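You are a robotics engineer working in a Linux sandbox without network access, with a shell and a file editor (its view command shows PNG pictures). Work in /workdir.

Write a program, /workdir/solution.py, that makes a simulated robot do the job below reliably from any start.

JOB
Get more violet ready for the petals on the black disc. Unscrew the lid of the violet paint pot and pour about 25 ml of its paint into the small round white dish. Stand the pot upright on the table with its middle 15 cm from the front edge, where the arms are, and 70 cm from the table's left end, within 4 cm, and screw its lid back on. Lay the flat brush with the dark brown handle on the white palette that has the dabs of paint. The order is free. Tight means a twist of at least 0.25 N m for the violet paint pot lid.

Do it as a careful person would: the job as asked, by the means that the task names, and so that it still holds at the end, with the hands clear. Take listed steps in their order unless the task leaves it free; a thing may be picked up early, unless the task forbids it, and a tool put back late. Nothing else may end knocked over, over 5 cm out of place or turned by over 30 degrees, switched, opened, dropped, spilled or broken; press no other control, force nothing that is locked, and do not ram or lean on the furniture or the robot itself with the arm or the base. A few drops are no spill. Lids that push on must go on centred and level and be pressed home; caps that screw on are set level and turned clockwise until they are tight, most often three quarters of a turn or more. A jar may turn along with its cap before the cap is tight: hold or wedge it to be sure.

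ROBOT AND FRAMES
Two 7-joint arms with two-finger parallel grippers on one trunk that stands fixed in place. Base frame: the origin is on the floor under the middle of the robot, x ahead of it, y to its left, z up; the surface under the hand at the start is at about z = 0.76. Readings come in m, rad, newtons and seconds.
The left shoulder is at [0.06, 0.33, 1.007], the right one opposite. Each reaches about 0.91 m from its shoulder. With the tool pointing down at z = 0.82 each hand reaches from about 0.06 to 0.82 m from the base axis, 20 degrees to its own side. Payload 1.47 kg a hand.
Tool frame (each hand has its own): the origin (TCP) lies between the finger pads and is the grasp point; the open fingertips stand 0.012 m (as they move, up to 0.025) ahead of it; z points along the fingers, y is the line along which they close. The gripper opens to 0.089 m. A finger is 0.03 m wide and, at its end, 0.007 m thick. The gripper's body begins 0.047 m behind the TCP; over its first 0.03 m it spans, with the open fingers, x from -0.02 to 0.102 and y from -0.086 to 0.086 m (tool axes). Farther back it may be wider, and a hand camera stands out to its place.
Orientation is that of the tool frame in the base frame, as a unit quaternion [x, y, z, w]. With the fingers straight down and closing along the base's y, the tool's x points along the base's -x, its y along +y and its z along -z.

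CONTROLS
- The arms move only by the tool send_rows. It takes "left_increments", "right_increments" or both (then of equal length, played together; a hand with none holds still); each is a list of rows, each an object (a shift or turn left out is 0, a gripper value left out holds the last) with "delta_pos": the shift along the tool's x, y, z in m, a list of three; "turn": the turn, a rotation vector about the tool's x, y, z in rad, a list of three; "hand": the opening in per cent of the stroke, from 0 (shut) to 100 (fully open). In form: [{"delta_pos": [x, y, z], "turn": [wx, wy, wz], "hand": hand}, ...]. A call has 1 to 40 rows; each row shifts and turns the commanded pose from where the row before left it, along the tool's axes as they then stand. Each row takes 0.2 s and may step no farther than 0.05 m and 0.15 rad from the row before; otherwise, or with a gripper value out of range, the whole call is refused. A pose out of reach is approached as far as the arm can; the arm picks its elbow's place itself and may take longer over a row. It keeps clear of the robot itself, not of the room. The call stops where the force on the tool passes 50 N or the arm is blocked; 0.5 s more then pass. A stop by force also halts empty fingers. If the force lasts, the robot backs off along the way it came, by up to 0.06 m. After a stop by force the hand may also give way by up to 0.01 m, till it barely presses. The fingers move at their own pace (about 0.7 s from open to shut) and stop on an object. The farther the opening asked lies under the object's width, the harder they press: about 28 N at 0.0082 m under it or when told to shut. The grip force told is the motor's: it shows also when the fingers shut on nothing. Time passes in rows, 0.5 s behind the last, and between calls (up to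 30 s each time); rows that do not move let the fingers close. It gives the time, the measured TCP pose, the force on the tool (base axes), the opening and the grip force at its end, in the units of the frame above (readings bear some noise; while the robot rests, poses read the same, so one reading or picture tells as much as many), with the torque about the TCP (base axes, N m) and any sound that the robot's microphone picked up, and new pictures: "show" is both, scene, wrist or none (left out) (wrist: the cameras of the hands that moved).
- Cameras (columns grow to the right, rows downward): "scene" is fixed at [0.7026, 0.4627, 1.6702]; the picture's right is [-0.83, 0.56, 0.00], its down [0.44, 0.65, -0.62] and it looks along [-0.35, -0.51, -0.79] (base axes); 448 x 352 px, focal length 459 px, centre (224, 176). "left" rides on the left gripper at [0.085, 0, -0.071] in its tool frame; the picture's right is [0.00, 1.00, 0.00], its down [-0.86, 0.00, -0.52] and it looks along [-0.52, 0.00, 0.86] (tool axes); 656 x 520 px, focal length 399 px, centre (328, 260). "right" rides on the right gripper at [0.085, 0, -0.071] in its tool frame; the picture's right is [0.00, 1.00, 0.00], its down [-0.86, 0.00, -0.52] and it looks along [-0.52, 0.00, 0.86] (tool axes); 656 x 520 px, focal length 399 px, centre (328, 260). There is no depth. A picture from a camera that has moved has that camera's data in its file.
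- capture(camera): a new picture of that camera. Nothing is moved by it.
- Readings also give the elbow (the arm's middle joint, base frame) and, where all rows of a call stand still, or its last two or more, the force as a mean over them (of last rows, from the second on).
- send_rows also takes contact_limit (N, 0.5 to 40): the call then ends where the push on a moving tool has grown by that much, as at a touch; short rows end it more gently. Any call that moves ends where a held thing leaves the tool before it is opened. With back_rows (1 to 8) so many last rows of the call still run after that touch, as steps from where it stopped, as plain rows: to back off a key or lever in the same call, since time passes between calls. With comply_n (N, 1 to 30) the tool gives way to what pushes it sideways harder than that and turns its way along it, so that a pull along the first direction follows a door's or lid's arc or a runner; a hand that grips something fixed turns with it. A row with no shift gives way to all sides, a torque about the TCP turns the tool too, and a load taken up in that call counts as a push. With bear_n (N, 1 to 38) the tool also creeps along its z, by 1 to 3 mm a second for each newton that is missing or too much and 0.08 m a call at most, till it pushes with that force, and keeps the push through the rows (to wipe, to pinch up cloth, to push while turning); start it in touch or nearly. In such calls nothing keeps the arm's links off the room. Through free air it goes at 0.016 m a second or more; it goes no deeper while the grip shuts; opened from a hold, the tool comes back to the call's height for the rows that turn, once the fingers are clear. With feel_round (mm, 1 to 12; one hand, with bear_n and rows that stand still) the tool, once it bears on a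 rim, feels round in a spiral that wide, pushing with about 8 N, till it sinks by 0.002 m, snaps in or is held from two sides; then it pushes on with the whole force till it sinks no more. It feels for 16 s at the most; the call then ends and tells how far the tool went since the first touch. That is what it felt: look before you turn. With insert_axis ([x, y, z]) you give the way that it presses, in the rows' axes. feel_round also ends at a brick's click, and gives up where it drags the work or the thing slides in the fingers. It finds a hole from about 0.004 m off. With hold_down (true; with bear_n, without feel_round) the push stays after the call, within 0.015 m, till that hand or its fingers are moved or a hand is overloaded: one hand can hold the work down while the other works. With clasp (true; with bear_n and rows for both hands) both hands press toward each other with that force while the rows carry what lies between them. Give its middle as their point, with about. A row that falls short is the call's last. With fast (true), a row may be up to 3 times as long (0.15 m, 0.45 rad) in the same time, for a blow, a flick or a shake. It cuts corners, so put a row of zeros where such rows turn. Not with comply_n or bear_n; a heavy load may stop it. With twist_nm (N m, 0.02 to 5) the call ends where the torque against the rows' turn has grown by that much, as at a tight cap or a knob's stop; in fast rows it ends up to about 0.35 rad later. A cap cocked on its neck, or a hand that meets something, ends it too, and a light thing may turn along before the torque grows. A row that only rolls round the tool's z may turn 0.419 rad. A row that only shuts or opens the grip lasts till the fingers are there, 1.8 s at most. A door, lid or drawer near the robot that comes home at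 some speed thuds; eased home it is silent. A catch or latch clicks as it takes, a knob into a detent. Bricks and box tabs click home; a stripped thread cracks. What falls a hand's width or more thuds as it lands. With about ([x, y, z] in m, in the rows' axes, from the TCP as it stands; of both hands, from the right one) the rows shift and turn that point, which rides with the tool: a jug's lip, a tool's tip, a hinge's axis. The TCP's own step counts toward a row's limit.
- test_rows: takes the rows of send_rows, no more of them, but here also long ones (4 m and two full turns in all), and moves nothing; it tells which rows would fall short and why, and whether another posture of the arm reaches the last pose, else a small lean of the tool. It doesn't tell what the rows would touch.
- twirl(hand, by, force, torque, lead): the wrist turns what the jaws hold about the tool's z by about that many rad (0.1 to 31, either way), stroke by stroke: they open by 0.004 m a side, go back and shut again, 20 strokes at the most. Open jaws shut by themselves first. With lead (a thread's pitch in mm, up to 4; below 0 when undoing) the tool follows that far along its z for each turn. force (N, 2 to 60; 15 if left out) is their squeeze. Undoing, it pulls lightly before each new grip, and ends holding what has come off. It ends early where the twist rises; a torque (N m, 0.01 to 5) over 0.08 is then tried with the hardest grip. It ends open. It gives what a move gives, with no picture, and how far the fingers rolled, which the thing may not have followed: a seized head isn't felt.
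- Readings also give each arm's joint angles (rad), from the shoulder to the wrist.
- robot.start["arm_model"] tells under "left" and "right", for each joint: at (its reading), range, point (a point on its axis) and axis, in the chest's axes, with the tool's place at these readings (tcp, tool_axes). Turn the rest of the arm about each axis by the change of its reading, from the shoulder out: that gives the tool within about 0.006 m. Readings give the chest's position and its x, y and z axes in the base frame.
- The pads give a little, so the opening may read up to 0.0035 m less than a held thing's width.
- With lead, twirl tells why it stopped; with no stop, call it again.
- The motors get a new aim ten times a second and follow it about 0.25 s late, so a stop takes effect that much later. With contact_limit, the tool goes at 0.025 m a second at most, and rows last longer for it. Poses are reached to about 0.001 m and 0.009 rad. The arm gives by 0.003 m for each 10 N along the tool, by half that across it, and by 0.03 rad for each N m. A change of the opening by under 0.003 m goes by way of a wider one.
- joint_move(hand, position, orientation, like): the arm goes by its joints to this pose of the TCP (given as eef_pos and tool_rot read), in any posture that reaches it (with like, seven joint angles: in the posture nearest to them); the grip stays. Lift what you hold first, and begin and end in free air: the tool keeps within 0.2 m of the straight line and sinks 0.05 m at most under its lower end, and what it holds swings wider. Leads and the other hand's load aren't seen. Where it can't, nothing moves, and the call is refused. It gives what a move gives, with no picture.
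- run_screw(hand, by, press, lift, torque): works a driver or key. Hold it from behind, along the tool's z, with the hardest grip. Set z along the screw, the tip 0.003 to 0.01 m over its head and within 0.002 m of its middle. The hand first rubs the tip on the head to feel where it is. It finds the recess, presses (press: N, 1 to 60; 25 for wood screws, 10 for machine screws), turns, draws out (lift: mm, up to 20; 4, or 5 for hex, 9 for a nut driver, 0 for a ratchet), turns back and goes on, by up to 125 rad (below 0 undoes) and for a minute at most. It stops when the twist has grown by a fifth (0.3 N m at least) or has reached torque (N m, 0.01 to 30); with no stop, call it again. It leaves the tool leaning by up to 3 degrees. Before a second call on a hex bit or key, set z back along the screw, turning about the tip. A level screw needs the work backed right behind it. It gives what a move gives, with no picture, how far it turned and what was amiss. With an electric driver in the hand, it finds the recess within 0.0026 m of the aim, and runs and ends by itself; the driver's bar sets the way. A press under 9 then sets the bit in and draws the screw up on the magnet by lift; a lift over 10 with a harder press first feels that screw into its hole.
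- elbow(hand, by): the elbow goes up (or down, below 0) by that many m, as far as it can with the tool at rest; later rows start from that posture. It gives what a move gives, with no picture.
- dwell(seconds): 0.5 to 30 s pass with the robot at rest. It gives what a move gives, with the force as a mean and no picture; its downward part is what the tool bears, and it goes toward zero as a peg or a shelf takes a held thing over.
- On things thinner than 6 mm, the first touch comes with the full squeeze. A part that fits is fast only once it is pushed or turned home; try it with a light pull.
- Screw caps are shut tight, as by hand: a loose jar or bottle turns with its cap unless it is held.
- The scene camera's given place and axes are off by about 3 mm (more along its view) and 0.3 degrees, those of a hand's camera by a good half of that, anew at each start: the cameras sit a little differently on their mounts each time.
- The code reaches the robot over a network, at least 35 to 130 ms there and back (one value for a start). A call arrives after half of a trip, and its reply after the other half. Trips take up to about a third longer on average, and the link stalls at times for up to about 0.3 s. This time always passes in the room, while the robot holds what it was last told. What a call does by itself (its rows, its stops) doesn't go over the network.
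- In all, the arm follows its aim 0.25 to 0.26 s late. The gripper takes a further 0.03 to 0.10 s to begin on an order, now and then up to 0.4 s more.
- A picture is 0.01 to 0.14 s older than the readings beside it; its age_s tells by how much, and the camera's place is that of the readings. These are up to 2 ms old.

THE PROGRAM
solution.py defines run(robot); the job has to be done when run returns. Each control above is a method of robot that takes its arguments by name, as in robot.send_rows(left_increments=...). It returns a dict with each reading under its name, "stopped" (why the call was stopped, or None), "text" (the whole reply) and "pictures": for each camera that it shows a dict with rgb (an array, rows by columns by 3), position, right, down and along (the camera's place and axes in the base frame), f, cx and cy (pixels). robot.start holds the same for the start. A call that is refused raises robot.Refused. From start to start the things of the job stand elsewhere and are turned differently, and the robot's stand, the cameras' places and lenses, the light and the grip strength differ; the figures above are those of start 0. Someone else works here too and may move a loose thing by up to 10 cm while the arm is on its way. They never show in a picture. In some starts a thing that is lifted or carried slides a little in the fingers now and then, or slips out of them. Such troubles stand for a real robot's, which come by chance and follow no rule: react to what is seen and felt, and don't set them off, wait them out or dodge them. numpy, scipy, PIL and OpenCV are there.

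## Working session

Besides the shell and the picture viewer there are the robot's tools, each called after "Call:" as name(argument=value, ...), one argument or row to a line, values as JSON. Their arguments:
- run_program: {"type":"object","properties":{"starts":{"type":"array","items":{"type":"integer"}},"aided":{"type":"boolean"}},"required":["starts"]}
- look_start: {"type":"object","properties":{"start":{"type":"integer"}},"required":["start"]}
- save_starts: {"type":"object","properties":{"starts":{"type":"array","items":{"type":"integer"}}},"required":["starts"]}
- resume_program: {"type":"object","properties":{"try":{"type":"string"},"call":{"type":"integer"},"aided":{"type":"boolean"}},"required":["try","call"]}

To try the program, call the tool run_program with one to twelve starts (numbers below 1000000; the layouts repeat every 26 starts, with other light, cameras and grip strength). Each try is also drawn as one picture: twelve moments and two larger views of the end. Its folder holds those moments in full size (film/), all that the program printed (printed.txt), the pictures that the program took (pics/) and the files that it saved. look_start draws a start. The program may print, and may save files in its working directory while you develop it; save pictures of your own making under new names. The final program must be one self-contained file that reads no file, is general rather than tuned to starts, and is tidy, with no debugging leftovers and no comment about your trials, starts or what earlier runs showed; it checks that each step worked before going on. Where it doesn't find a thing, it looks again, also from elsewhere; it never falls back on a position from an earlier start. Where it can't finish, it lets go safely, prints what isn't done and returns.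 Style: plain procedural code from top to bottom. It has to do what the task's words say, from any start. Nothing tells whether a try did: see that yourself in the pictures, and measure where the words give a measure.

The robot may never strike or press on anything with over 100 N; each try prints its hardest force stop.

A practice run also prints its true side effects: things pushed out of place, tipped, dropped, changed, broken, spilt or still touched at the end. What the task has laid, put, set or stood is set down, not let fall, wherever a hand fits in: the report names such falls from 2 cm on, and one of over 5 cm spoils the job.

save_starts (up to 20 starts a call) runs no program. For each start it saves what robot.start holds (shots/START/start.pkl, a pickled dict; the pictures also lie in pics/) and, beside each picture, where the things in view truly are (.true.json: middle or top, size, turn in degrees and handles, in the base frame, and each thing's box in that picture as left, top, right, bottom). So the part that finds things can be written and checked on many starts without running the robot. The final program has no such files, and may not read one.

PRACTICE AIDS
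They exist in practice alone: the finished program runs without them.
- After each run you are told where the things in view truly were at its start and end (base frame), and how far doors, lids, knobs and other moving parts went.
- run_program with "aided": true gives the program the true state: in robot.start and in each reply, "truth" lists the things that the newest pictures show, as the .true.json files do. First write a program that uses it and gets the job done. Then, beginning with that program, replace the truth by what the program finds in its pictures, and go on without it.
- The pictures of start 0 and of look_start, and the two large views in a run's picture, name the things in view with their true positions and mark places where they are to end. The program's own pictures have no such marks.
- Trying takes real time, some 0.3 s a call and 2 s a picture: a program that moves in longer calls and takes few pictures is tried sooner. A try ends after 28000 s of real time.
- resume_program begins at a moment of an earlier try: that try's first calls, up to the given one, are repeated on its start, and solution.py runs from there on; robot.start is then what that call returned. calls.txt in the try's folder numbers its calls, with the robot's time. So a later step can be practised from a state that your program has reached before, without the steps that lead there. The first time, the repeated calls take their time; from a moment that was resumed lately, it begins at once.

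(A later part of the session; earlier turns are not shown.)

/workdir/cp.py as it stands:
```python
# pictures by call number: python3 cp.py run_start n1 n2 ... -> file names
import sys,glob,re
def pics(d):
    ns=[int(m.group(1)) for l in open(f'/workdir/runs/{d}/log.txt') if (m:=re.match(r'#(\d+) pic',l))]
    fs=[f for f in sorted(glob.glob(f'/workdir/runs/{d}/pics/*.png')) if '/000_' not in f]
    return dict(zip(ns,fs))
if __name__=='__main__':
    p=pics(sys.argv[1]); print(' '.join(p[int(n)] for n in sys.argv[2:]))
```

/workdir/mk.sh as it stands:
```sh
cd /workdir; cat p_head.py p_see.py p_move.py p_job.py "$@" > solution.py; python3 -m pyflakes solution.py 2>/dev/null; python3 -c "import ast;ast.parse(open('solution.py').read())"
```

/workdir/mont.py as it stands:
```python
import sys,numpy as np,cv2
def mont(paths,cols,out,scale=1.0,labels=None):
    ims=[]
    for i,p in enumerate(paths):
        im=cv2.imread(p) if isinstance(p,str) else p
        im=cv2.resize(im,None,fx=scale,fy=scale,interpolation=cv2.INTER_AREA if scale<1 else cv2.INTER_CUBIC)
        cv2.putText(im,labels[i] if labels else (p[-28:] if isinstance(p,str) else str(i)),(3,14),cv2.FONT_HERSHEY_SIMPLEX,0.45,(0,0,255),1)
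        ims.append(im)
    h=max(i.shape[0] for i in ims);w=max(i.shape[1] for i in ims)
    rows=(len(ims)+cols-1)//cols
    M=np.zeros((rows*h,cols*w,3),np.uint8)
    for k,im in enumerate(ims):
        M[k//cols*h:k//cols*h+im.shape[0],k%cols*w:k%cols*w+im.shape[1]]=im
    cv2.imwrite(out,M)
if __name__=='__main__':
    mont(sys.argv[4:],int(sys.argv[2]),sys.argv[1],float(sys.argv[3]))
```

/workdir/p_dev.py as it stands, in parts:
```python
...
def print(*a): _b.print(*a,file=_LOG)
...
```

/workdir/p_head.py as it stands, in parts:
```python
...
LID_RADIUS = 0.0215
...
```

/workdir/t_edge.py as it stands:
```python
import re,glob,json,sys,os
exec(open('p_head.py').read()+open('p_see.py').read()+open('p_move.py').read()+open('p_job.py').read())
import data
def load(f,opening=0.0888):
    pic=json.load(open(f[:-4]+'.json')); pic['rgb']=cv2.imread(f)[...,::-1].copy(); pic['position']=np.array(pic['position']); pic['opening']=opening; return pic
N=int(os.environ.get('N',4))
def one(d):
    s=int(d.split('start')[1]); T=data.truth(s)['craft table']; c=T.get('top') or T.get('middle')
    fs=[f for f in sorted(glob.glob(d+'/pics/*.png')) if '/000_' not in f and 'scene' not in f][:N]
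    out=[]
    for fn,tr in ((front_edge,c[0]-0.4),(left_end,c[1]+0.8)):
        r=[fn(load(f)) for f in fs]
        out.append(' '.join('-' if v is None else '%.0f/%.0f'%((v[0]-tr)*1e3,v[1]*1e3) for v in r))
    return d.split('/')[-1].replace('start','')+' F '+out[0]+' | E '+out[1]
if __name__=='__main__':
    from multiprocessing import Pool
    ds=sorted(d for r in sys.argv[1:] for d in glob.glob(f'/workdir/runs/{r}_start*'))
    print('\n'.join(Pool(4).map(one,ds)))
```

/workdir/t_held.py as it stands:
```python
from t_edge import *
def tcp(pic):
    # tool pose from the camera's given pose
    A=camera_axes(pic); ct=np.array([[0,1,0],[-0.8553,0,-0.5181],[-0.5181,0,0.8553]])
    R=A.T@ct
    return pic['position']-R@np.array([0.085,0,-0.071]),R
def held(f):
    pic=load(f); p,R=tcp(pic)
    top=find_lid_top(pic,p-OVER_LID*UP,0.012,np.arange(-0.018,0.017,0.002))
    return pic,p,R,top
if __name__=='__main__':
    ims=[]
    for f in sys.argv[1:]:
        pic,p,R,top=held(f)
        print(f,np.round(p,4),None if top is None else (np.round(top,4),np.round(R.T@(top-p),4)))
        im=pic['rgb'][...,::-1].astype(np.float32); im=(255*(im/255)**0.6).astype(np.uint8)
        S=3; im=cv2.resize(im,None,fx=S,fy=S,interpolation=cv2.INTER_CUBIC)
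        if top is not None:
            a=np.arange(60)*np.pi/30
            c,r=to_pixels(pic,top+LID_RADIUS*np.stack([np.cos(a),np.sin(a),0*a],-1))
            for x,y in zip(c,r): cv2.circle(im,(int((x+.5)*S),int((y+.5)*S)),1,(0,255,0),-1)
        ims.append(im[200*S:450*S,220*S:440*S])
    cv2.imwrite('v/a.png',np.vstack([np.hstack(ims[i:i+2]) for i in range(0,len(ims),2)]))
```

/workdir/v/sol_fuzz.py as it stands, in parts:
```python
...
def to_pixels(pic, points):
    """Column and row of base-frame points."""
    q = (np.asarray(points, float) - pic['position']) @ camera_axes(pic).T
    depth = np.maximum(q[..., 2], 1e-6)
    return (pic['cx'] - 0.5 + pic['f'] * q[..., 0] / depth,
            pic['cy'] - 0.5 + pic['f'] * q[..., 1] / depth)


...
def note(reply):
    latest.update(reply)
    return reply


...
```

```bash
cd /workdir && grep -n '' runs/040_start130/log.txt | sed -n '95,260p' | cut -d: -f2- | cut -c1-230
```

```text
#60 [174|624] dwell<pour 
#61 [176|648] tip<pour R[0.3648, -0.1509, 0.8293] az110 q4 2.56 q7 0.67 w0.0477 F1
#62 [178|672] dwell<pour 
#63 [179|692] tip<pour R[0.3628, -0.1461, 0.8565] az110 q4 2.50 q7 0.55 w0.0477 F2
#64 pic left
  find_dish -> (0.7622 [ 0.3501 -0.1103])
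  paint_in_dish -> (11.2681 False)
#65 [181|727] tip<pour R[0.3654, -0.1538, 0.8246] az110 q4 2.62 q7 0.89 w0.0477 F1
#66 [183|761] tip<pour R[0.3658, -0.1531, 0.8232] az110 q4 2.65 q7 1.16 w0.0477 F1
#67 [189|889] dwell<pour 
#68 [191|920] tip<pour R[0.3648, -0.1527, 0.8238] az110 q4 2.59 q7 0.81 w0.0477 F1
#69 [193|940] dwell<pour 
#70 [195|957] tip<pour R[0.3648, -0.1456, 0.8566] az110 q4 2.50 q7 0.53 w0.0477 F1
#71 pic left
  find_dish -> (0.7454 [ 0.3502 -0.1102])
  paint_in_dish -> (15.3334 True)
#72 [197|986] tip<pour R[0.3655, -0.1542, 0.8224] az110 q4 2.64 q7 1.02 w0.0477 F1
#73 [199|1021] tip<pour R[0.3652, -0.1531, 0.8235] az110 q4 2.66 q7 1.31 w0.0477 F2
#74 [205|1154] dwell<pour 
#75 [206|1179] tip<pour R[0.3657, -0.1524, 0.8248] az110 q4 2.62 q7 0.96 w0.0477 F1
#76 [208|1198] dwell<pour 
#77 [211|1219] tip<pour R[0.3635, -0.147, 0.8565] az110 q4 2.49 q7 0.52 w0.0477 F1
#78 pic left
  find_dish -> (0.7393 [ 0.3501 -0.1102])
  paint_in_dish -> (23.9947 True)
#79 [216|1242] travel<park L[0.3393, 0.4197, 1.0988] az150 q4 2.20 q7 -0.44 w0.0886 F1
#80 [219|1257] tip<pour R[0.3561, -0.126, 0.9289] az110 q4 2.37 q7 0.32 w0.0481 F1
#81 [220|1259] travel<park L[0.3402, 0.4204, 1.0996] az150 q4 2.19 q7 -0.45 w0.0886 F1
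#82 [222|1265] shut_pot<attempt R[0.4612, -0.1407, 0.9311] az90 q4 2.33 q7 0.46 w0.0481 F2
#83 [224|1273] travel<sight L[0.424, 0.2496, 0.8652] az180 q4 2.54 q7 0.29 w0.0886 F0
#84 pic left
  find_violet -> (1.0000 [0.4244 0.2492])
  find_lid_top -> [0.425  0.2504 0.7735]
  is_hollow -> False
#85 [226|1280] take<shut_pot L[0.424, 0.25, 0.8138] az180 q4 2.59 q7 0.24 w0.0591 F1
#86 pic left
  find_lid_top -> [0.4259 0.2505 0.7735]
#87 [229|1287] touch<take L[0.4251, 0.2496, 0.7814] az180 q4 2.60 q7 0.18 w0.0591 F3 !! stopped in row 11 (left hand): the force on the tool changed by as much as was asked; the commanded pose now l
#88 [230|1290] shift<take L[0.4261, 0.249, 0.7845] az180 q4 2.60 q7 0.19 w0.0591 F1
#89 [232|1292] grip<take L[0.426, 0.2491, 0.7843] az180 q4 2.60 q7 0.19 w0.0438 F1
#90 [235|1302] travel<present L[0.422, 0.2509, 1.0409] az-180 q4 2.19 q7 0.30 w0.0438 F1
#91 [241|1318] present<shut_pot R[0.4242, 0.2509, 0.9135] az90 q4 1.95 q7 0.60 w0.0477 F1
#92 pic left
  find_collar -> [0.4278 0.2438 0.932 ]
  find_lid_top -> [0.4172 0.2502 1.0256]
  held_lid -> [-0.0048  0.0006  0.0153]
#93 [245|1333] aim_lid<start_thread L[0.4295, 0.244, 0.9749] az180 q4 2.33 q7 0.31 w0.0438 F1
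#94 [250|1351] start_thread<shut_pot L[0.425, 0.2368, 0.9608] az94 q4 2.37 q7 -1.11 w0.0438 F8
#95 [252|1361] touch<start_thread L[0.4244, 0.2386, 0.9984] az94 q4 2.29 q7 -1.11 w0.0438 F1
#96 [257|1373] start_thread<shut_pot L[0.4226, 0.2448, 1.0301] az180 q4 2.22 q7 0.30 w0.0438 F1
#97 pic left
  find_collar -> [0.4238 0.2431 0.9272]
  find_lid_top -> [0.4191 0.2442 1.016 ]
  held_lid -> [-0.0036  0.0006  0.0141]
#98 [261|1386] aim_lid<start_thread L[0.4252, 0.2425, 0.9693] az180 q4 2.36 q7 0.30 w0.0438 F1
#99 [279|1524] start_thread<shut_pot L[0.4261, 0.2393, 0.9614] az177 q4 2.38 q7 0.27 w0.0438 F9 !! the left tool went since the first touch: [0.0001, -0.0033, -0.0028]
#100 [283|1559] start_thread<shut_pot L[0.4232, 0.2377, 0.9624] az91 q4 2.38 q7 -1.18 w0.0438 F6
#101 [286|1578] touch<start_thread L[0.4229, 0.239, 1.0003] az91 q4 2.30 q7 -1.18 w0.0438 F1
#102 [290|1596] start_thread<shut_pot L[0.4212, 0.2443, 1.0227] az180 q4 2.24 q7 0.27 w0.0438 F1
#103 pic left
  find_collar -> [0.4166 0.2445 0.9168]
  find_lid_top -> [0.4169 0.2434 1.0081]
  held_lid -> [-0.0042  0.0009  0.0146]
#104 [295|1614] aim_lid<start_thread L[0.4208, 0.2456, 0.9663] az-180 q4 2.39 q7 0.28 w0.0438 F11
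#105 [311|1675] start_thread<shut_pot L[0.4246, 0.2433, 0.9631] az179 q4 2.39 q7 0.23 w0.0438 F8 !! the left tool went since the first touch: [0.0035, -0.0023, -0.0035]
#106 [316|1692] start_thread<shut_pot L[0.4244, 0.2437, 0.9656] az93 q4 2.37 q7 -1.21 w0.0438 F8
#107 [319|1701] touch<start_thread L[0.4238, 0.2457, 1.0018] az93 q4 2.29 q7 -1.21 w0.0438 F1
#108 [323|1712] start_thread<shut_pot L[0.4218, 0.2461, 1.0142] az180 q4 2.26 q7 0.25 w0.0438 F1
#109 [324|1714] clear_neck<lay_lid_aside L[0.4211, 0.2449, 0.9992] az180 q4 2.30 q7 0.25 w0.0438 F1
#110 [328|1725] lay_lid_aside<shut_pot R[0.4586, -0.141, 0.9302] az90 q4 2.34 q7 0.46 w0.0477 F1
#111 [331|1734] travel<put_down L[0.4227, 0.2491, 0.808] az180 q4 2.60 q7 0.22 w0.0438 F0
#112 [334|1740] touch<put_down L[0.4226, 0.2496, 0.7841] az180 q4 2.61 q7 0.21 w0.0438 F1 !! stopped in row 9 (left hand): the force on the tool changed by as much as was asked; the commanded pose now li
#113 [335|1742] grip<put_down L[0.4226, 0.2496, 0.7841] az180 q4 2.61 q7 0.21 w0.0666 F1
#114 [336|1746] shift<put_down L[0.422, 0.2478, 0.8535] az180 q4 2.56 q7 0.23 w0.0666 F1
#115 [337|1749] rise<travel L[0.4224, 0.2494, 0.9214] az180 q4 2.46 q7 0.23 w0.0666 F1
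#116 [340|1755] travel<park L[0.3383, 0.42, 1.0986] az150 q4 2.21 q7 -0.59 w0.0666 F1
#117 [341|1757] shut_pot<attempt R[0.4593, -0.14, 0.93] az90 q4 2.33 q7 0.46 w0.0477 F1
#118 [344|1764] travel<sight L[0.4244, 0.2477, 0.864] az-180 q4 2.54 q7 0.23 w0.0885 F1
#119 pic left
  find_violet -> (1.0000 [0.421  0.2477])
  find_lid_top -> [0.4217 0.2486 0.7735]
  is_hollow -> False
#120 [346|1769] take<shut_pot L[0.422, 0.2501, 0.8128] az-180 q4 2.60 q7 0.22 w0.0583 F1
#121 pic left
  find_lid_top -> [0.4224 0.2489 0.7735]
#122 [349|1775] touch<take L[0.4219, 0.2487, 0.7814] az-180 q4 2.61 q7 0.21 w0.0583 F1 !! stopped in row 11 (left hand): the force on the tool changed by as much as was asked; the commanded pose now l
#123 [350|1777] shift<take L[0.4223, 0.2498, 0.7839] az-180 q4 2.61 q7 0.21 w0.0583 F1
#124 [351|1779] grip<take L[0.4223, 0.2495, 0.7841] az-180 q4 2.61 q7 0.21 w0.0439 F0
#125 [355|1786] travel<present L[0.4221, 0.2462, 1.014] az-180 q4 2.26 q7 0.24 w0.0439 F1
#126 [360|1795] present<shut_pot R[0.4246, 0.2513, 0.913] az90 q4 1.95 q7 0.59 w0.0477 F1
#127 pic left
  find_collar -> [0.4162 0.2386 0.9049]
  find_lid_top -> [0.4164 0.2455 0.9978]
  held_lid -> [-0.0056  0.0007  0.0161]
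#128 [365|1806] aim_lid<start_thread L[0.4222, 0.2389, 0.956] az-180 q4 2.41 q7 0.26 w0.0439 F10
#129 [369|1818] start_thread<shut_pot L[0.4231, 0.2399, 0.9543] az94 q4 2.40 q7 -1.20 w0.0439 F6
#130 [372|1825] touch<start_thread L[0.4219, 0.2412, 0.991] az94 q4 2.32 q7 -1.19 w0.0432 F1
#131 [376|1833] start_thread<shut_pot L[0.4216, 0.241, 1.0014] az180 q4 2.29 q7 0.24 w0.0432 F1
#132 pic left
  find_collar -> None
  find_lid_top -> [0.4166 0.2402 0.9864]
  held_lid -> [-0.0051  0.0008  0.015 ]
#133 [381|1844] aim_lid<start_thread L[0.4292, 0.2391, 0.9516] az180 q4 2.37 q7 0.23 w0.0432 F8
#134 [397|1889] start_thread<shut_pot L[0.4257, 0.237, 0.9484] az-178 q4 2.42 q7 0.27 w0.0432 F8 !! the left tool went since the first touch: [-0.0032, -0.002, -0.0032]
#135 [399|1895] start_thread<shut_pot L[0.427, 0.2373, 0.9504] az172 q4 2.40 q7 0.10 w0.0432 F3 !! stopped in row 7 (left hand): the torque grew by the amount asked; the commanded pose is now the measured one
#136 [402|1902] touch<start_thread L[0.4265, 0.2371, 0.9895] az172 q4 2.32 q7 0.10 w0.0432 F0
#137 [404|1905] start_thread<shut_pot L[0.4232, 0.2424, 1.0006] az180 q4 2.29 q7 0.23 w0.0432 F1
#138 pic left
  find_collar -> None
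  find_lid_top -> [0.4162 0.2415 0.9843]
  held_lid -> [-0.007   0.0009  0.0163]
#139 [408|1916] aim_lid<start_thread L[0.4296, 0.2417, 0.952] az180 q4 2.37 q7 0.22 w0.0432 F7
#140 [425|1955] start_thread<shut_pot L[0.427, 0.2372, 0.9472] az-179 q4 2.41 q7 0.27 w0.0432 F8 !! the left tool went since the first touch: [-0.0025, -0.0046, -0.0047]
#141 [427|1959] start_thread<shut_pot L[0.4277, 0.237, 0.9494] az174 q4 2.40 q7 0.13 w0.0432 F2 !! stopped in row 7 (left hand): the torque grew by the amount asked; the commanded pose is now the measured one
#142 [430|1965] touch<start_thread L[0.4267, 0.2361, 0.9879] az174 q4 2.32 q7 0.14 w0.0432 F0
#143 [431|1967] start_thread<shut_pot L[0.423, 0.2422, 0.999] az180 q4 2.29 q7 0.23 w0.0432 F1
#144 [432|1969] clear_neck<lay_lid_aside L[0.4231, 0.2417, 0.9858] az180 q4 2.32 q7 0.23 w0.0432 F1
#145 [436|1976] lay_lid_aside<shut_pot R[0.4596, -0.1398, 0.9291] az90 q4 2.33 q7 0.45 w0.0477 F1
#146 [439|1982] travel<put_down L[0.423, 0.2514, 0.8095] az180 q4 2.60 q7 0.21 w0.0432 F0
#147 [441|1986] touch<put_down L[0.4223, 0.2491, 0.7843] az180 q4 2.61 q7 0.22 w0.0432 F1 !! stopped in row 9 (left hand): the force on the tool changed by as much as was asked; the commanded pose now li
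#148 [442|1988] grip<put_down L[0.4223, 0.249, 0.7842] az180 q4 2.61 q7 0.22 w0.0663 F1
#149 [444|1990] shift<put_down L[0.4223, 0.2486, 0.8545] az180 q4 2.57 q7 0.21 w0.0663 F1
#150 [445|1992] rise<travel L[0.4227, 0.2486, 0.9188] az180 q4 2.47 q7 0.21 w0.0663 F1
#151 [448|1996] travel<park L[0.3417, 0.4204, 1.0997] az150 q4 2.19 q7 -0.63 w0.0663 F1
#152 [448|1998] shut_pot<attempt R[0.4603, -0.1403, 0.9302] az90 q4 2.33 q7 0.46 w0.0477 F1
#153 [451|2002] travel<sight L[0.4219, 0.2497, 0.8647] az180 q4 2.55 q7 0.21 w0.0882 F1
#154 pic left
  find_violet -> (1.0000 [0.422  0.2471])
  find_lid_top -> [0.4217 0.2483 0.7735]
  is_hollow -> False
#155 [453|2006] take<shut_pot L[0.4219, 0.2478, 0.8133] az180 q4 2.60 q7 0.21 w0.0583 F0
#156 pic left
  find_lid_top -> [0.4223 0.2484 0.7735]
#157 [456|2012] touch<take L[0.4227, 0.248, 0.7814] az180 q4 2.61 q7 0.22 w0.0583 F1 !! stopped in row 11 (left hand): the force on the tool changed by as much as was asked; the commanded pose now l
#158 [457|2013] shift<take L[0.4224, 0.2482, 0.7844] az180 q4 2.61 q7 0.21 w0.0583 F1
#159 [459|2016] grip<take L[0.4225, 0.2481, 0.7844] az180 q4 2.61 q7 0.22 w0.0431 F1
#160 [462|2022] travel<present L[0.4226, 0.2414, 0.9985] az180 q4 2.29 q7 0.23 w0.0431 F1
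#161 [467|2033] present<shut_pot R[0.4245, 0.2533, 0.9104] az90 q4 1.94 q7 0.57 w0.0477 F1
#162 pic left
  find_collar -> None
  find_lid_top -> [0.4211 0.2406 0.9848]
  held_lid -> [-0.0014  0.0008  0.0136]
#163 [472|2045] aim_lid<start_thread L[0.4277, 0.2419, 0.9494] az-180 q4 2.40 q7 0.23 w0.0431 F6
#164 [474|2052] start_thread<shut_pot L[0.4279, 0.239, 0.95] az145 q4 2.40 q7 -0.36 w0.0431 F2 !! stopped in row 9 (left hand): the torque grew by the amount asked; the commanded pose is now the measured one
#165 [478|2058] touch<start_thread L[0.4282, 0.239, 0.9886] az146 q4 2.31 q7 -0.35 w0.0431 F0
#166 [480|2064] start_thread<shut_pot L[0.4211, 0.2432, 0.9982] az180 q4 2.30 q7 0.21 w0.0431 F1
#167 pic left
  find_collar -> None
  find_lid_top -> [0.4195 0.2421 0.9843]
  held_lid -> [-0.0017  0.001   0.0139]
#168 [485|2077] aim_lid<start_thread L[0.4258, 0.2424, 0.9446] az-180 q4 2.42 q7 0.22 w0.0431 F6
#169 [501|2112] start_thread<shut_pot L[0.4279, 0.2346, 0.9426] az180 q4 2.40 q7 0.24 w0.0431 F8 !! the left tool went since the first touch: [0.0023, -0.0078, -0.0021]
#170 [503|2116] start_thread<shut_pot L[0.4287, 0.2361, 0.9449] az177 q4 2.39 q7 0.19 w0.0431 F4 !! stopped in row 6 (left hand): the torque grew by the amount asked; the commanded pose is now the measured one
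#171 [506|2122] touch<start_thread L[0.4287, 0.2356, 0.9834] az177 q4 2.31 q7 0.19 w0.0431 F1
#172 [508|2126] start_thread<shut_pot L[0.4219, 0.2407, 0.9962] az180 q4 2.30 q7 0.21 w0.0431 F0
#173 pic left
  find_collar -> None
  find_lid_top -> [0.4203 0.2397 0.9849]
  held_lid -> [-0.0016  0.0011  0.0113]
#174 [512|2138] aim_lid<start_thread L[0.4268, 0.2413, 0.9429] az-180 q4 2.42 q7 0.21 w0.0431 F10
#175 [529|2178] start_thread<shut_pot L[0.4286, 0.2374, 0.9423] az-180 q4 2.40 q7 0.23 w0.0431 F8 !! the left tool went since the first touch: [0.0017, -0.0038, -0.0008]
#176 [531|2184] start_thread<shut_pot L[0.4286, 0.2374, 0.9436] az169 q4 2.40 q7 0.04 w0.0431 F2 !! stopped in row 7 (left hand): the torque grew by the amount asked; the commanded pose is now the measured one
#177 [534|2191] touch<start_thread L[0.4283, 0.2368, 0.983] az169 q4 2.32 q7 0.04 w0.0431 F1
#178 [536|2194] start_thread<shut_pot L[0.4213, 0.2421, 0.9947] az-180 q4 2.31 q7 0.22 w0.0431 F1
#179 [537|2196] clear_neck<lay_lid_aside L[0.422, 0.2417, 0.9795] az-180 q4 2.34 q7 0.22 w0.0431 F0
#180 [541|2204] lay_lid_aside<shut_pot R[0.4604, -0.1392, 0.9299] az90 q4 2.33 q7 0.45 w0.0477 F1
```

```bash
cd /workdir && grep -n '' runs/040_start130/log.txt | sed -n '45,94p' | cut -d: -f2- | cut -c1-200; cat t_col.py; python3 cp.py 040_start130 92 97 103 127
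```

```text
#23 [50|102] grip<lay_brush R[0.5913, -0.1604, 0.7883] az-180 q4 1.86 q7 0.07 w0.0253 F1
#24 [52|103] shift<lay_brush R[0.5914, -0.1611, 0.8596] az-180 q4 1.82 q7 0.13 w0.0253 F0
#25 [53|105] grip<lay_brush R[0.5919, -0.1613, 0.8597] az-180 q4 1.82 q7 0.12 w0.0889 F1
#26 [54|106] rise<travel R[0.5909, -0.1612, 0.9203] az180 q4 1.75 q7 0.17 w0.0889 F1
#27 [57|111] travel<overlook R[0.5714, -0.1818, 1.0898] az-131 q4 1.76 q7 -0.69 w0.0889 F0
#28 pic right
  find_palette -> (0.8790 [ 0.5982 -0.1441] [1. 0.] [-0. -1.])
  find_brush -> (1.0000 [ 0.5914 -0.1594] [1.     0.0046])
#29 [65|125] travel<hand_over R[0.4192, -0.1793, 1.0493] az90 q4 2.11 q7 2.02 w0.0889 F1
#30 [69|131] hand_over<attempt R[0.4609, -0.1411, 0.9296] az90 q4 2.33 q7 0.45 w0.0889 F0
#31 [77|142] travel<sight L[0.4152, 0.2488, 0.9237] az-180 q4 2.48 q7 0.32 w0.0887 F1
#32 pic left
  find_violet -> (0.9717 [0.4256 0.2488])
  find_lid_top -> [0.422  0.2493 0.8335]
#33 [79|146] take<hand_over L[0.4214, 0.2491, 0.8737] az-180 q4 2.54 q7 0.29 w0.0887 F1
#34 pic left
  find_lid_top -> [0.4231 0.2492 0.8335]
#35 [82|152] touch<take L[0.4236, 0.2496, 0.8379] az-180 q4 2.57 q7 0.26 w0.0887 F0
#36 [83|154] grip<take L[0.4236, 0.2493, 0.838] az-180 q4 2.57 q7 0.26 w0.0437 F1
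#37 pic left
  find_lid_top -> [0.4176 0.2487 0.8278]
  held_lid -> [-0.006   0.0005  0.0101]
#38 [87|164] hand_over<attempt L[0.4234, 0.2481, 0.9649] az-180 q4 2.37 q7 0.33 w0.0437 F2
#39 pic left
  find_lid_top -> [0.4176 0.2474 0.9556]
  held_lid -> [-0.0058  0.0007  0.0093]
#40 [91|175] hand_over<attempt R[0.422, 0.1862, 0.9137] az90 q4 2.13 q7 0.54 w0.0889 F1
#41 [95|184] touch<hand_over R[0.4238, 0.2507, 0.9126] az90 q4 1.95 q7 0.58 w0.0889 F1
#42 [97|188] grip<hand_over R[0.4212, 0.2504, 0.9128] az90 q4 1.96 q7 0.58 w0.0495 F4
#43 [98|191] grip<hand_over L[0.4235, 0.2486, 0.965] az-180 q4 2.37 q7 0.32 w0.0624 F1
#44 [100|193] hand_over<attempt L[0.4213, 0.249, 0.966] az-180 q4 2.38 q7 0.33 w0.0624 F1
#45 pic left
  find_lid_top -> [0.4229 0.248  0.9575]
  held_lid -> [0.0016 0.001  0.0085]
#46 [132|269] twirl<unscrew L[0.4225, 0.2499, 0.9743] az-30 q4 2.36 q7 2.80 w0.0432 F1 !! stopped: it has come off its thread and is still held
  twirl -> (5.7770 it has come off its thread and is still held)
#47 [133|273] clear_neck<lay_lid_aside L[0.4215, 0.2477, 1.0278] az-30 q4 2.23 q7 2.80 w0.0432 F1
#48 [137|282] lay_lid_aside<open_pot R[0.4599, -0.141, 0.9301] az90 q4 2.33 q7 0.45 w0.0491 F1
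#49 [140|289] travel<put_down L[0.4215, 0.2509, 0.8078] az-30 q4 2.60 q7 2.83 w0.0432 F1
#50 [143|295] touch<put_down L[0.4217, 0.2496, 0.7838] az-30 q4 2.61 q7 2.86 w0.0432 F1 !! stopped in row 9 (left hand): the force on the tool changed by as much as was asked; the commanded pose now l
#51 [144|296] grip<put_down L[0.4211, 0.2487, 0.784] az-30 q4 2.61 q7 2.87 w0.0664 F1
#52 [145|299] shift<put_down L[0.4228, 0.2492, 0.8553] az-30 q4 2.56 q7 2.81 w0.0664 F1
#53 [146|301] rise<travel L[0.4216, 0.2491, 0.9187] az-30 q4 2.48 q7 2.79 w0.0664 F1
#54 [154|314] travel<park L[0.3406, 0.4203, 1.1003] az150 q4 2.19 q7 -0.43 w0.0664 F1
#55 [158|337] poise<pour R[0.3687, -0.1446, 0.8563] az120 q4 2.35 q7 0.45 w0.0476 F1
#56 [164|407] travel<poise L[0.3468, -0.0306, 0.9758] az-90 q4 2.19 q7 2.28 w0.0886 F1
#57 pic left
  find_dish -> (0.7609 [ 0.3502 -0.1103])
#58 [166|441] tip<pour R[0.3662, -0.1516, 0.8277] az110 q4 2.57 q7 0.74 w0.0477 F1
#59 [168|479] tip<pour R[0.3655, -0.1531, 0.8242] az110 q4 2.63 q7 0.96 w0.0477 F1
from t_held import *
f=sys.argv[1]
pic,p,R,top=held(f)
c=find_collar(pic,np.array([0.4215,0.1958,0.9627-0.0135])); print(c,top,c-top)
im=pic['rgb'][...,::-1].astype(np.float32); im=(255*(im/255)**0.7).astype(np.uint8)
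S=6; im=cv2.resize(im,None,fx=S,fy=S,interpolation=cv2.INTER_CUBIC)
a=np.arange(60)*np.pi/30
for rad in (LID_RADIUS,NECK_RADIUS):
    x,y=to_pixels(pic,c+rad*np.stack([np.cos(a),np.sin(a),0*a],-1))
    for x,y in zip(x,y): cv2.circle(im,(int((x+.5)*S),int((y+.5)*S)),2,(0,255,0),-1)
cv2.imwrite('v/a.png',im[150*S:290*S,260*S:410*S])
/workdir/runs/040_start130/pics/112_left.png /workdir/runs/040_start130/pics/118_left.png /workdir/runs/040_start130/pics/126_left.png /workdir/runs/040_start130/pics/154_left.png
```

```bash
cd /workdir && cat > t_col2.py <<'EOF'
from t_held import *
# overlay given collar centres: file x,y,z pairs
ims=[]
args=sys.argv[1:]
for f,cs in zip(args[::2],args[1::2]):
    pic=load(f); im=pic['rgb'][...,::-1].astype(np.float32); im=(255*(im/255)**0.7).astype(np.uint8)
    S=4; im=cv2.resize(im,None,fx=S,fy=S,interpolation=cv2.INTER_CUBIC)
    a=np.arange(40)*np.pi/20
    for c,col in zip(cs.split(';'),((0,255,0),(0,0,255))):
        c=np.array([float(v) for v in c.split(',')])
        x,y=to_pixels(pic,c+LID_RADIUS*np.stack([np.cos(a),np.sin(a),0*a],-1))
        for x,y in zip(x,y): cv2.circle(im,(int((x+.5)*S),int((y+.5)*S)),2,col,-1)
    ims.append(im[130*S:290*S,240*S:420*S])
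if len(ims)%2: ims.append(ims[0]*0)
cv2.imwrite('v/a.png',np.vstack([np.hstack(ims[i:i+2]) for i in range(0,len(ims),2)]))
EOF
P=runs/040_start130/pics; python3 t_col2.py $P/112_left.png "0.4278,0.2438,0.932" $P/118_left.png "0.4238,0.2431,0.9272" $P/126_left.png "0.4166,0.2445,0.9168" $P/154_left.png "0.4162,0.2386,0.9049"
```

```text
(no output)
```

View /workdir/v/a.png

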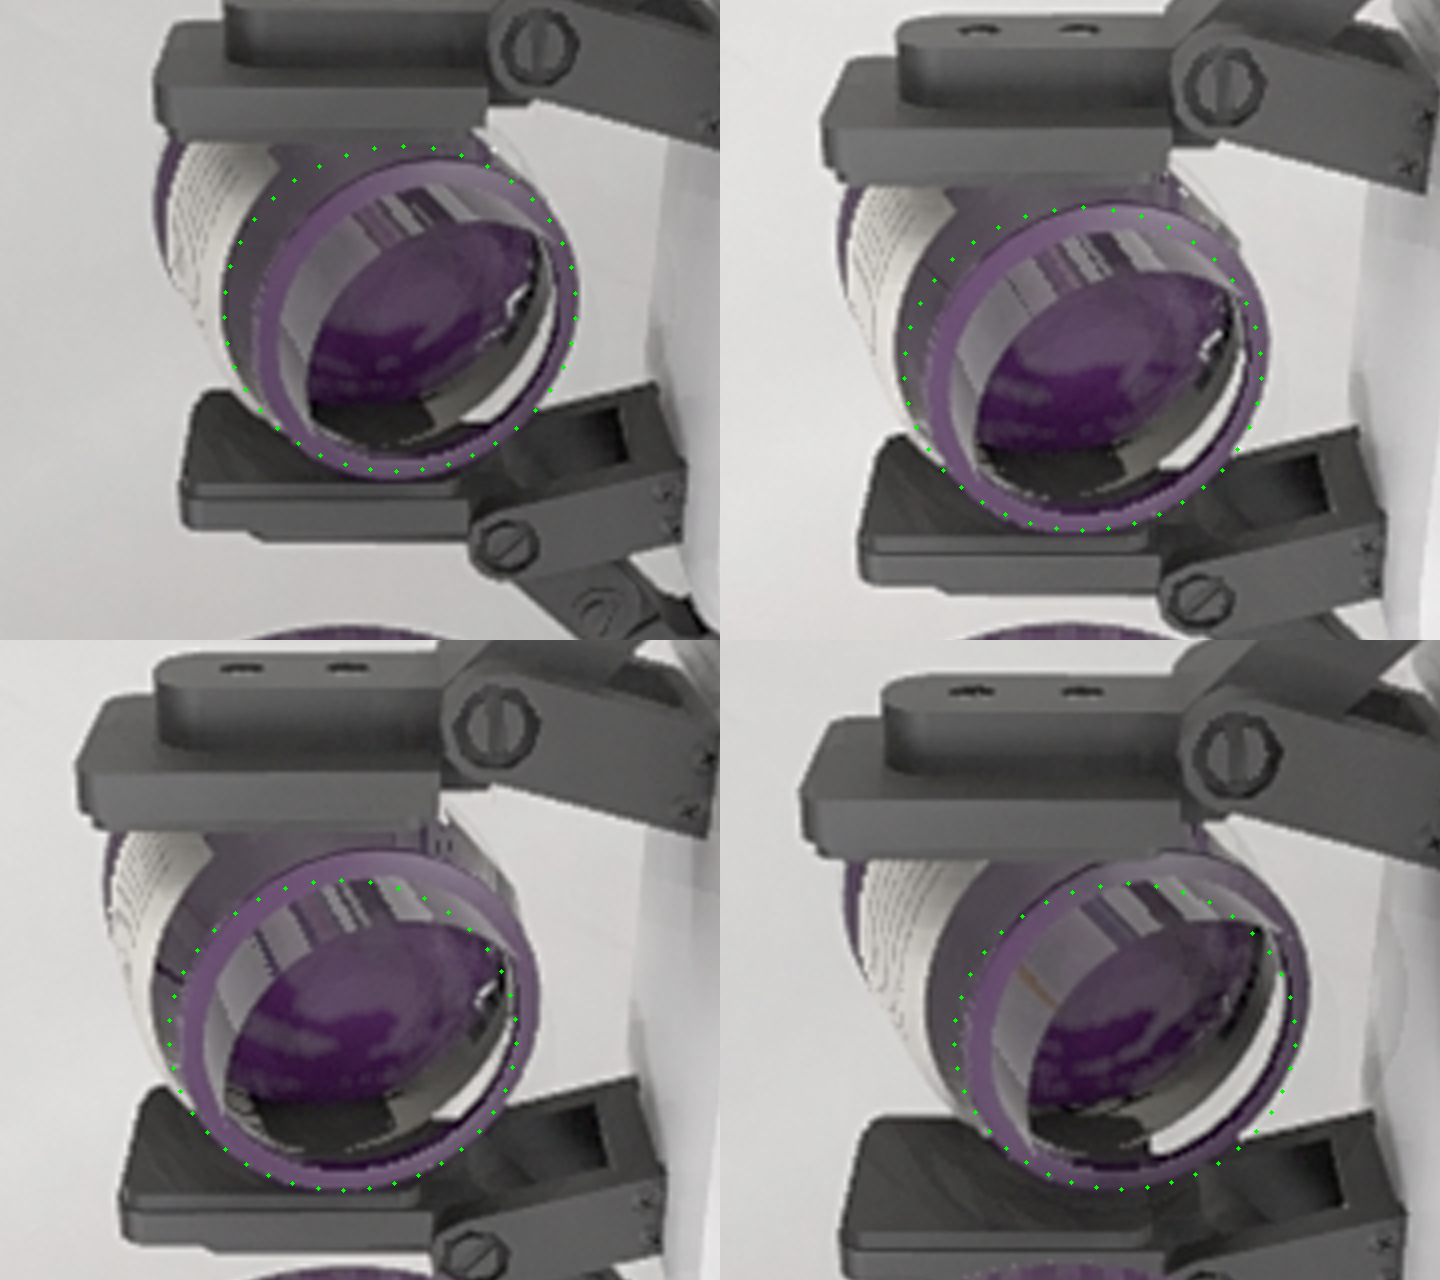

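```bash
cd /workdir && for d in runs/0{13,14,18,21,28,37,40}_start*; do [ -f $d/log.txt ] && echo "$(basename $d) $(grep -o 'R\[.*' $d/log.txt | grep -o 'w0.04[0-9]*\|w0.05[0-9]*' | sed 's/w0.0//' | awk '{v=substr($1"00",1,3)} NR==1||v-p>3||p-v>3{printf "%s ",v; p=v}') | $(grep -A2 'find_collar' $d/log.txt | head -1 | sed 's/.*-> //') $(grep 'present<' $d/log.txt | grep -o 'R\[[^]]*\]' | head -1)"; done
```

```text
013_start60 495  |  R[0.4213, 0.1513, 0.9119]
013_start61 495 487  |  R[0.4186, 0.2518, 0.9112]
013_start62 497  |  R[0.4725, 0.1502, 0.915]
013_start63 495  |  R[0.4204, 0.1985, 0.915]
013_start64 494  |  R[0.4219, 0.1515, 0.9107]
013_start65 498  |  R[0.4174, 0.2019, 0.9128]
013_start66 490  |  R[0.4722, 0.1531, 0.914]
013_start67 498 490  |  R[0.421, 0.1483, 0.9137]
014_start46 496 492 487  | [0.4212 0.1997 0.9469] R[0.4201, 0.2, 0.9151]
014_start50 491  | [0.4215 0.2006 0.9493] R[0.4187, 0.201, 0.9128]
014_start68 497 489  | [0.4222 0.1535 0.9423] R[0.4223, 0.1494, 0.9101]
014_start69 491  | [0.4224 0.2011 0.9469] R[0.4207, 0.199, 0.9137]
014_start70 497 491  | [0.4707 0.1992 0.9433] R[0.4708, 0.2008, 0.9138]
014_start71 496 489 481  | [0.4251 0.1639 0.9477] R[0.4211, 0.1655, 0.9118]
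014_start72 493  | [0.424  0.1987 0.9518] R[0.4196, 0.1996, 0.9123]
014_start73 491  | [0.4212 0.2028 0.9514] R[0.4194, 0.2038, 0.914]
018_start74 493  | [0.4184 0.1535 0.947 ] R[0.4177, 0.1529, 0.9117]
018_start75 498 492  | [0.4754 0.1482 0.949 ] R[0.4719, 0.1478, 0.9136]
018_start76 491  | [0.4242 0.2006 0.9494] R[0.4219, 0.2014, 0.9142]
018_start77 498 493  | [0.4185 0.2495 0.9494] R[0.4176, 0.2482, 0.9123]
018_start78 495  | [0.4184 0.2519 0.9468] R[0.4193, 0.2514, 0.9128]
018_start79 497  | [0.4209 0.2032 0.9414] R[0.4206, 0.2004, 0.9094]
018_start80  |  
018_start81 493  | [0.4208 0.15   0.9441] R[0.4223, 0.1498, 0.9144]
018_start82 501 494  | [0.4256 0.2    0.939 ] R[0.4245, 0.198, 0.9125]
018_start83 496 488  | [0.478  0.2021 0.9509] R[0.4743, 0.2007, 0.9143]
018_start84 495 488  | [0.4217 0.1986 0.9485] R[0.4195, 0.1988, 0.9124]
018_start96 489  | [0.4786 0.1982 0.9477] R[0.4748, 0.1983, 0.9147]
021_start101 487 478  | [0.4343 0.1496 0.9463] R[0.4325, 0.1478, 0.9138]
021_start103 494  | [0.4191 0.2486 0.9394] R[0.4221, 0.2487, 0.9141]
021_start104 498 493  | [0.4265 0.2513 0.9487] R[0.4227, 0.2498, 0.9135]
021_start106 495  | [0.4724 0.1568 0.9483] R[0.4694, 0.153, 0.9157]
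021_start109 497 492  | [0.4693 0.1844 0.9478] R[0.4673, 0.1833, 0.9127]
021_start122 498 492  | [0.4699 0.1941 0.9442] R[0.4716, 0.1965, 0.9118]
021_start85 493  | [0.4217 0.2511 0.9393] R[0.4213, 0.2514, 0.9081]
021_start86 497 491  | [0.4191 0.1555 0.9481] R[0.4192, 0.1522, 0.9133]
021_start87 496  | [0.422  0.2469 0.9448] R[0.4208, 0.2471, 0.9111]
021_start88 499  | [0.4732 0.1455 0.9418] R[0.4733, 0.1473, 0.9134]
021_start89 497  | [0.4241 0.202  0.9491] R[0.4214, 0.2006, 0.9139]
021_start92 492  | [0.4723 0.1511 0.9458] R[0.472, 0.1513, 0.9111]
028_start90 494 490  | [0.4248 0.1457 0.9422] R[0.4228, 0.1489, 0.9061]
028_start91 498 492 483 479  | [0.4199 0.2004 0.9385] R[0.4206, 0.2014, 0.9123]
028_start93 492 487  | [0.418  0.1502 0.9482] R[0.4165, 0.1524, 0.9138]
028_start94 493  | [0.4215 0.1483 0.9449] R[0.4207, 0.1495, 0.9121]
028_start95 496  | [0.426  0.1996 0.9475] R[0.4224, 0.199, 0.9124]
028_start97 496  | [0.4247 0.1519 0.9401] R[0.422, 0.1518, 0.9118]
037_start115 494  | [0.4192 0.1987 0.9451] R[0.4188, 0.2015, 0.9133]
037_start116 498 493  | [0.4296 0.1511 0.9474] R[0.4258, 0.151, 0.914]
037_start117 494 489  | [0.419  0.1995 0.9435] R[0.4191, 0.2013, 0.9113]
037_start118 492  | [0.4724 0.1501 0.9454] R[0.4701, 0.1501, 0.9136]
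037_start119 495  | [0.4224 0.15   0.9441] R[0.4214, 0.1495, 0.914]
037_start120 493  | [0.4255 0.1488 0.9405] R[0.4238, 0.1507, 0.914]
037_start121 492  | [0.4267 0.1965 0.9482] R[0.4229, 0.1972, 0.9138]
037_start123 500 486 481 474  | [0.4244 0.1431 0.9388] R[0.423, 0.1477, 0.9129]
037_start124 496  | [0.4251 0.2035 0.9466] R[0.4246, 0.203, 0.9154]
037_start125 495 491  | [0.4233 0.2036 0.9466] R[0.4229, 0.2014, 0.9129]
037_start126 496 492  | [0.4261 0.1525 0.9468] R[0.4233, 0.1534, 0.9127]
037_start131 496 491  | [0.4213 0.1993 0.9451] R[0.4221, 0.2012, 0.9136]
040_start127 494 490  | [0.4717 0.1472 0.9517] R[0.4691, 0.1485, 0.9139]
040_start128 497 489 485 479  | [0.4233 0.198  0.9458] R[0.4225, 0.1997, 0.9125]
040_start129 498  | [0.4247 0.2517 0.9441] R[0.4224, 0.2506, 0.9144]
040_start130 495 491 476 481 477 471  | [0.4278 0.2438 0.932 ] R[0.4242, 0.2509, 0.9135]
040_start132 496 489  | [0.4789 0.1479 0.9474] R[0.4756, 0.1489, 0.9142]
040_start133 491  | [0.4231 0.1477 0.9457] R[0.4209, 0.149, 0.9113]
040_start134 492  | [0.4213 0.2009 0.943 ] R[0.4199, 0.1983, 0.9131]
040_start135 496  | [0.4773 0.2011 0.9463] R[0.4757, 0.1991, 0.9149]
040_start136 496 491  | [0.4254 0.1998 0.9425] R[0.4237, 0.2009, 0.9112]
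040_start137 495  | [0.4229 0.2485 0.9487] R[0.4204, 0.2494, 0.9138]
040_start146 497 491  | [0.4229 0.1457 0.9476] R[0.421, 0.1455, 0.9142]
040_start157 493  | [0.4256 0.2002 0.947 ] R[0.4226, 0.201, 0.911]
```

```bash
cd /workdir && cp p_exp.py old/p_exp_seat.py && cat > p_exp.py <<'EOF'


def show(robot, tag, cam='left'):
    r = latest
    reply = robot.capture(camera=cam)
    T = {t['name']: t for t in reply.get('truth') or []}
    p = T.get('violet paint pot')
    s = f"{tag:8} L{r['left_eef_pos']} w{r['left_gripper_width']} F{np.round(r['left_wrist_force'],1)} R{r['right_eef_pos']} w{r['right_gripper_width']} F{np.round(r['right_wrist_force'],1)} T{r['right_torque']}"
    if p: s += f" || pot {np.round((np.array(p['centre'])-r['right_eef_pos'])*1e3)} tilt {p['tilt']}"
    print(s)
    return p


def run(robot):
    note(robot.start)
    print(show(robot, 'start'))
    print(show(robot, 'right', 'right'))
    robot.capture(camera='scene')
EOF
sh mk.sh p_exp.py; sed -n '88,94p' runs/040_start130/calls.txt | cut -c1-150
```

```text
88 230.3 s send_rows
89 231.8 s send_rows
90 235.4 s send_rows
91 240.6 s send_rows
92 240.7 s capture
93 245.0 s send_rows
94 249.6 s send_rows
```

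Call:
resume_program(
  try="040_start130",
  call=91,
  aided=true,
)

```text
start 130: the program ran to its end; ended at 241 s after 3 calls; force stops 0; side effects: violet pot is still touched; violet pot/cap is still touched; picture: runs/041_start130/film.png
truly, at the start (base frame, m): violet paint pot middle [0.42, 0.25, 0.795], turned -90.0 degrees; mixing dish middle [0.349, -0.11, 0.774], turned 146.0 degrees; craft table top [0.588, 0.05, 0.76], turned -90.0 degrees; brown flat brush middle [0.69, 0.008, 0.765], turned 121.0 degrees; paint palette middle [0.594, -0.147, 0.765], turned -89.0 degrees; violet paint pot lid middle [0.42, 0.25, 0.827], turned -90.0 degrees; turntable plate middle [0.6, 0.38, 0.801], turned to -0.0 degrees (shut 0.0, open 360.0); painting turntable middle [0.6, 0.38, 0.776], turned -90.0 degrees; brown flat brush bristles middle [0.645, 0.082, 0.766], turned to 0.2 degrees (shut 0.0, open 65.0); bouquet disc middle [0.69, 0.185, 0.761], turned -90.0 degrees; half-painted disc middle [0.646, 0.031, 0.761], turned 12.0 degrees
truly, at the end (base frame, m): violet paint pot middle [0.424, 0.248, 0.908], turned -106.0 degrees; mixing dish middle [0.349, -0.11, 0.774], turned 146.0 degrees; craft table top [0.588, 0.05, 0.76], turned -90.0 degrees; brown flat brush middle [0.592, -0.16, 0.766], turned 0.0 degrees; paint palette middle [0.594, -0.147, 0.765], turned -89.0 degrees; violet paint pot lid middle [0.418, 0.251, 1.023], turned -118.0 degrees; turntable plate middle [0.6, 0.38, 0.801], turned to -0.0 degrees (shut 0.0, open 360.0); painting turntable middle [0.6, 0.38, 0.776], turned -90.0 degrees; bouquet disc middle [0.69, 0.185, 0.761], turned -90.0 degrees; yellow wide brush middle [0.56, 0.509, 0.765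], turned 3.0 degrees; half-painted disc middle [0.648, 0.032, 0.761], turned 12.0 degrees; yellow wide brush bristles middle [0.653, 0.514, 0.766], turned to 0.3 degrees (shut 0.0, open 65.0); stirring stick middle [0.77, 0.385, 0.761], turned -82.0 degrees; old silver disc middle [0.54, 0.63, 0.761], turned -78.0 degrees; red liner brush middle [0.8, 0.118, 0.763], turned 86.0 degrees
truly, parts that move: turntable plate turns from 0 (shut) to 360 (open) degrees: -0 at the start, -0 to -0 on the way, -0 at the end; brown flat brush bristles turns from 0 (shut) to 65 (open) degrees: 0.2 at the start, 0.2 to 0.2 on the way, 0.2 at the end; yellow wide brush bristles turns from 0 (shut) to 65 (open) degrees: 0.3 at the start, 0.3 to 0.3 on the way, 0.3 at the end; lamp head turns from -20 (shut) to 50 (open) degrees: 14 at the start, 14 to 14 on the way, 14 at the end
start    L[0.4219, 0.2511, 1.0409] w0.0439 F[0.5 0.4 0.5] R[0.4242, 0.2511, 0.9132] w0.0478 F[ 0.8 -0.5 -0.7] T[0.0, -0.01, 0.02] || pot [-0. -3. -5.] tilt 17
{'name': 'violet paint pot', 'centre': [0.424, 0.248, 0.908], 'size': [0.05, 0.05, 0.07], 'yaw': -106.0, 'tilt': 17, 'foot_top_z': [0.866, 0.951]}
right    L[0.4219, 0.2511, 1.0409] w0.0439 F[0.5 0.4 0.5] R[0.4242, 0.2511, 0.9132] w0.0478 F[ 0.8 -0.5 -0.7] T[0.0, -0.01, 0.02] || pot [-0. -3. -5.] tilt 17
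{'name': 'violet paint pot', 'centre': [0.424, 0.248, 0.908], 'size': [0.05, 0.05, 0.07], 'yaw': -106.0, 'tilt': 17, 'foot_top_z': [0.866, 0.951]}
```

```bash
cd /workdir; ls runs/041_start130/pics; python3 mont.py v/a.png 2 1 runs/041_start130/pics/00[12]_*.png
```

```text
113_left.json
113_left.png
114_right.json
114_right.png
115_scene.json
115_scene.png[ WARN:0@0.012] global loadsave.cpp:275 findDecoder imread_('runs/041_start130/pics/00[12]_*.png'): can't open/read file: check file path/integrity
Traceback (most recent call last):
  File "/workdir/mont.py", line 16, in <module>
    mont(sys.argv[4:],int(sys.argv[2]),sys.argv[1],float(sys.argv[3]))
    ~~~~^^^^^^^^^^^^^^^^^^^^^^^^^^^^^^^^^^^^^^^^^^^^^^^^^^^^^^^^^^^^^^
  File "/workdir/mont.py", line 6, in mont
    im=cv2.resize(im,None,fx=scale,fy=scale,interpolation=cv2.INTER_AREA if scale<1 else cv2.INTER_CUBIC)
cv2.error: OpenCV(4.12.0) /io/opencv/modules/imgproc/src/resize.cpp:4208: error: (-215:Assertion failed) !ssize.empty() in function 'resize'
```

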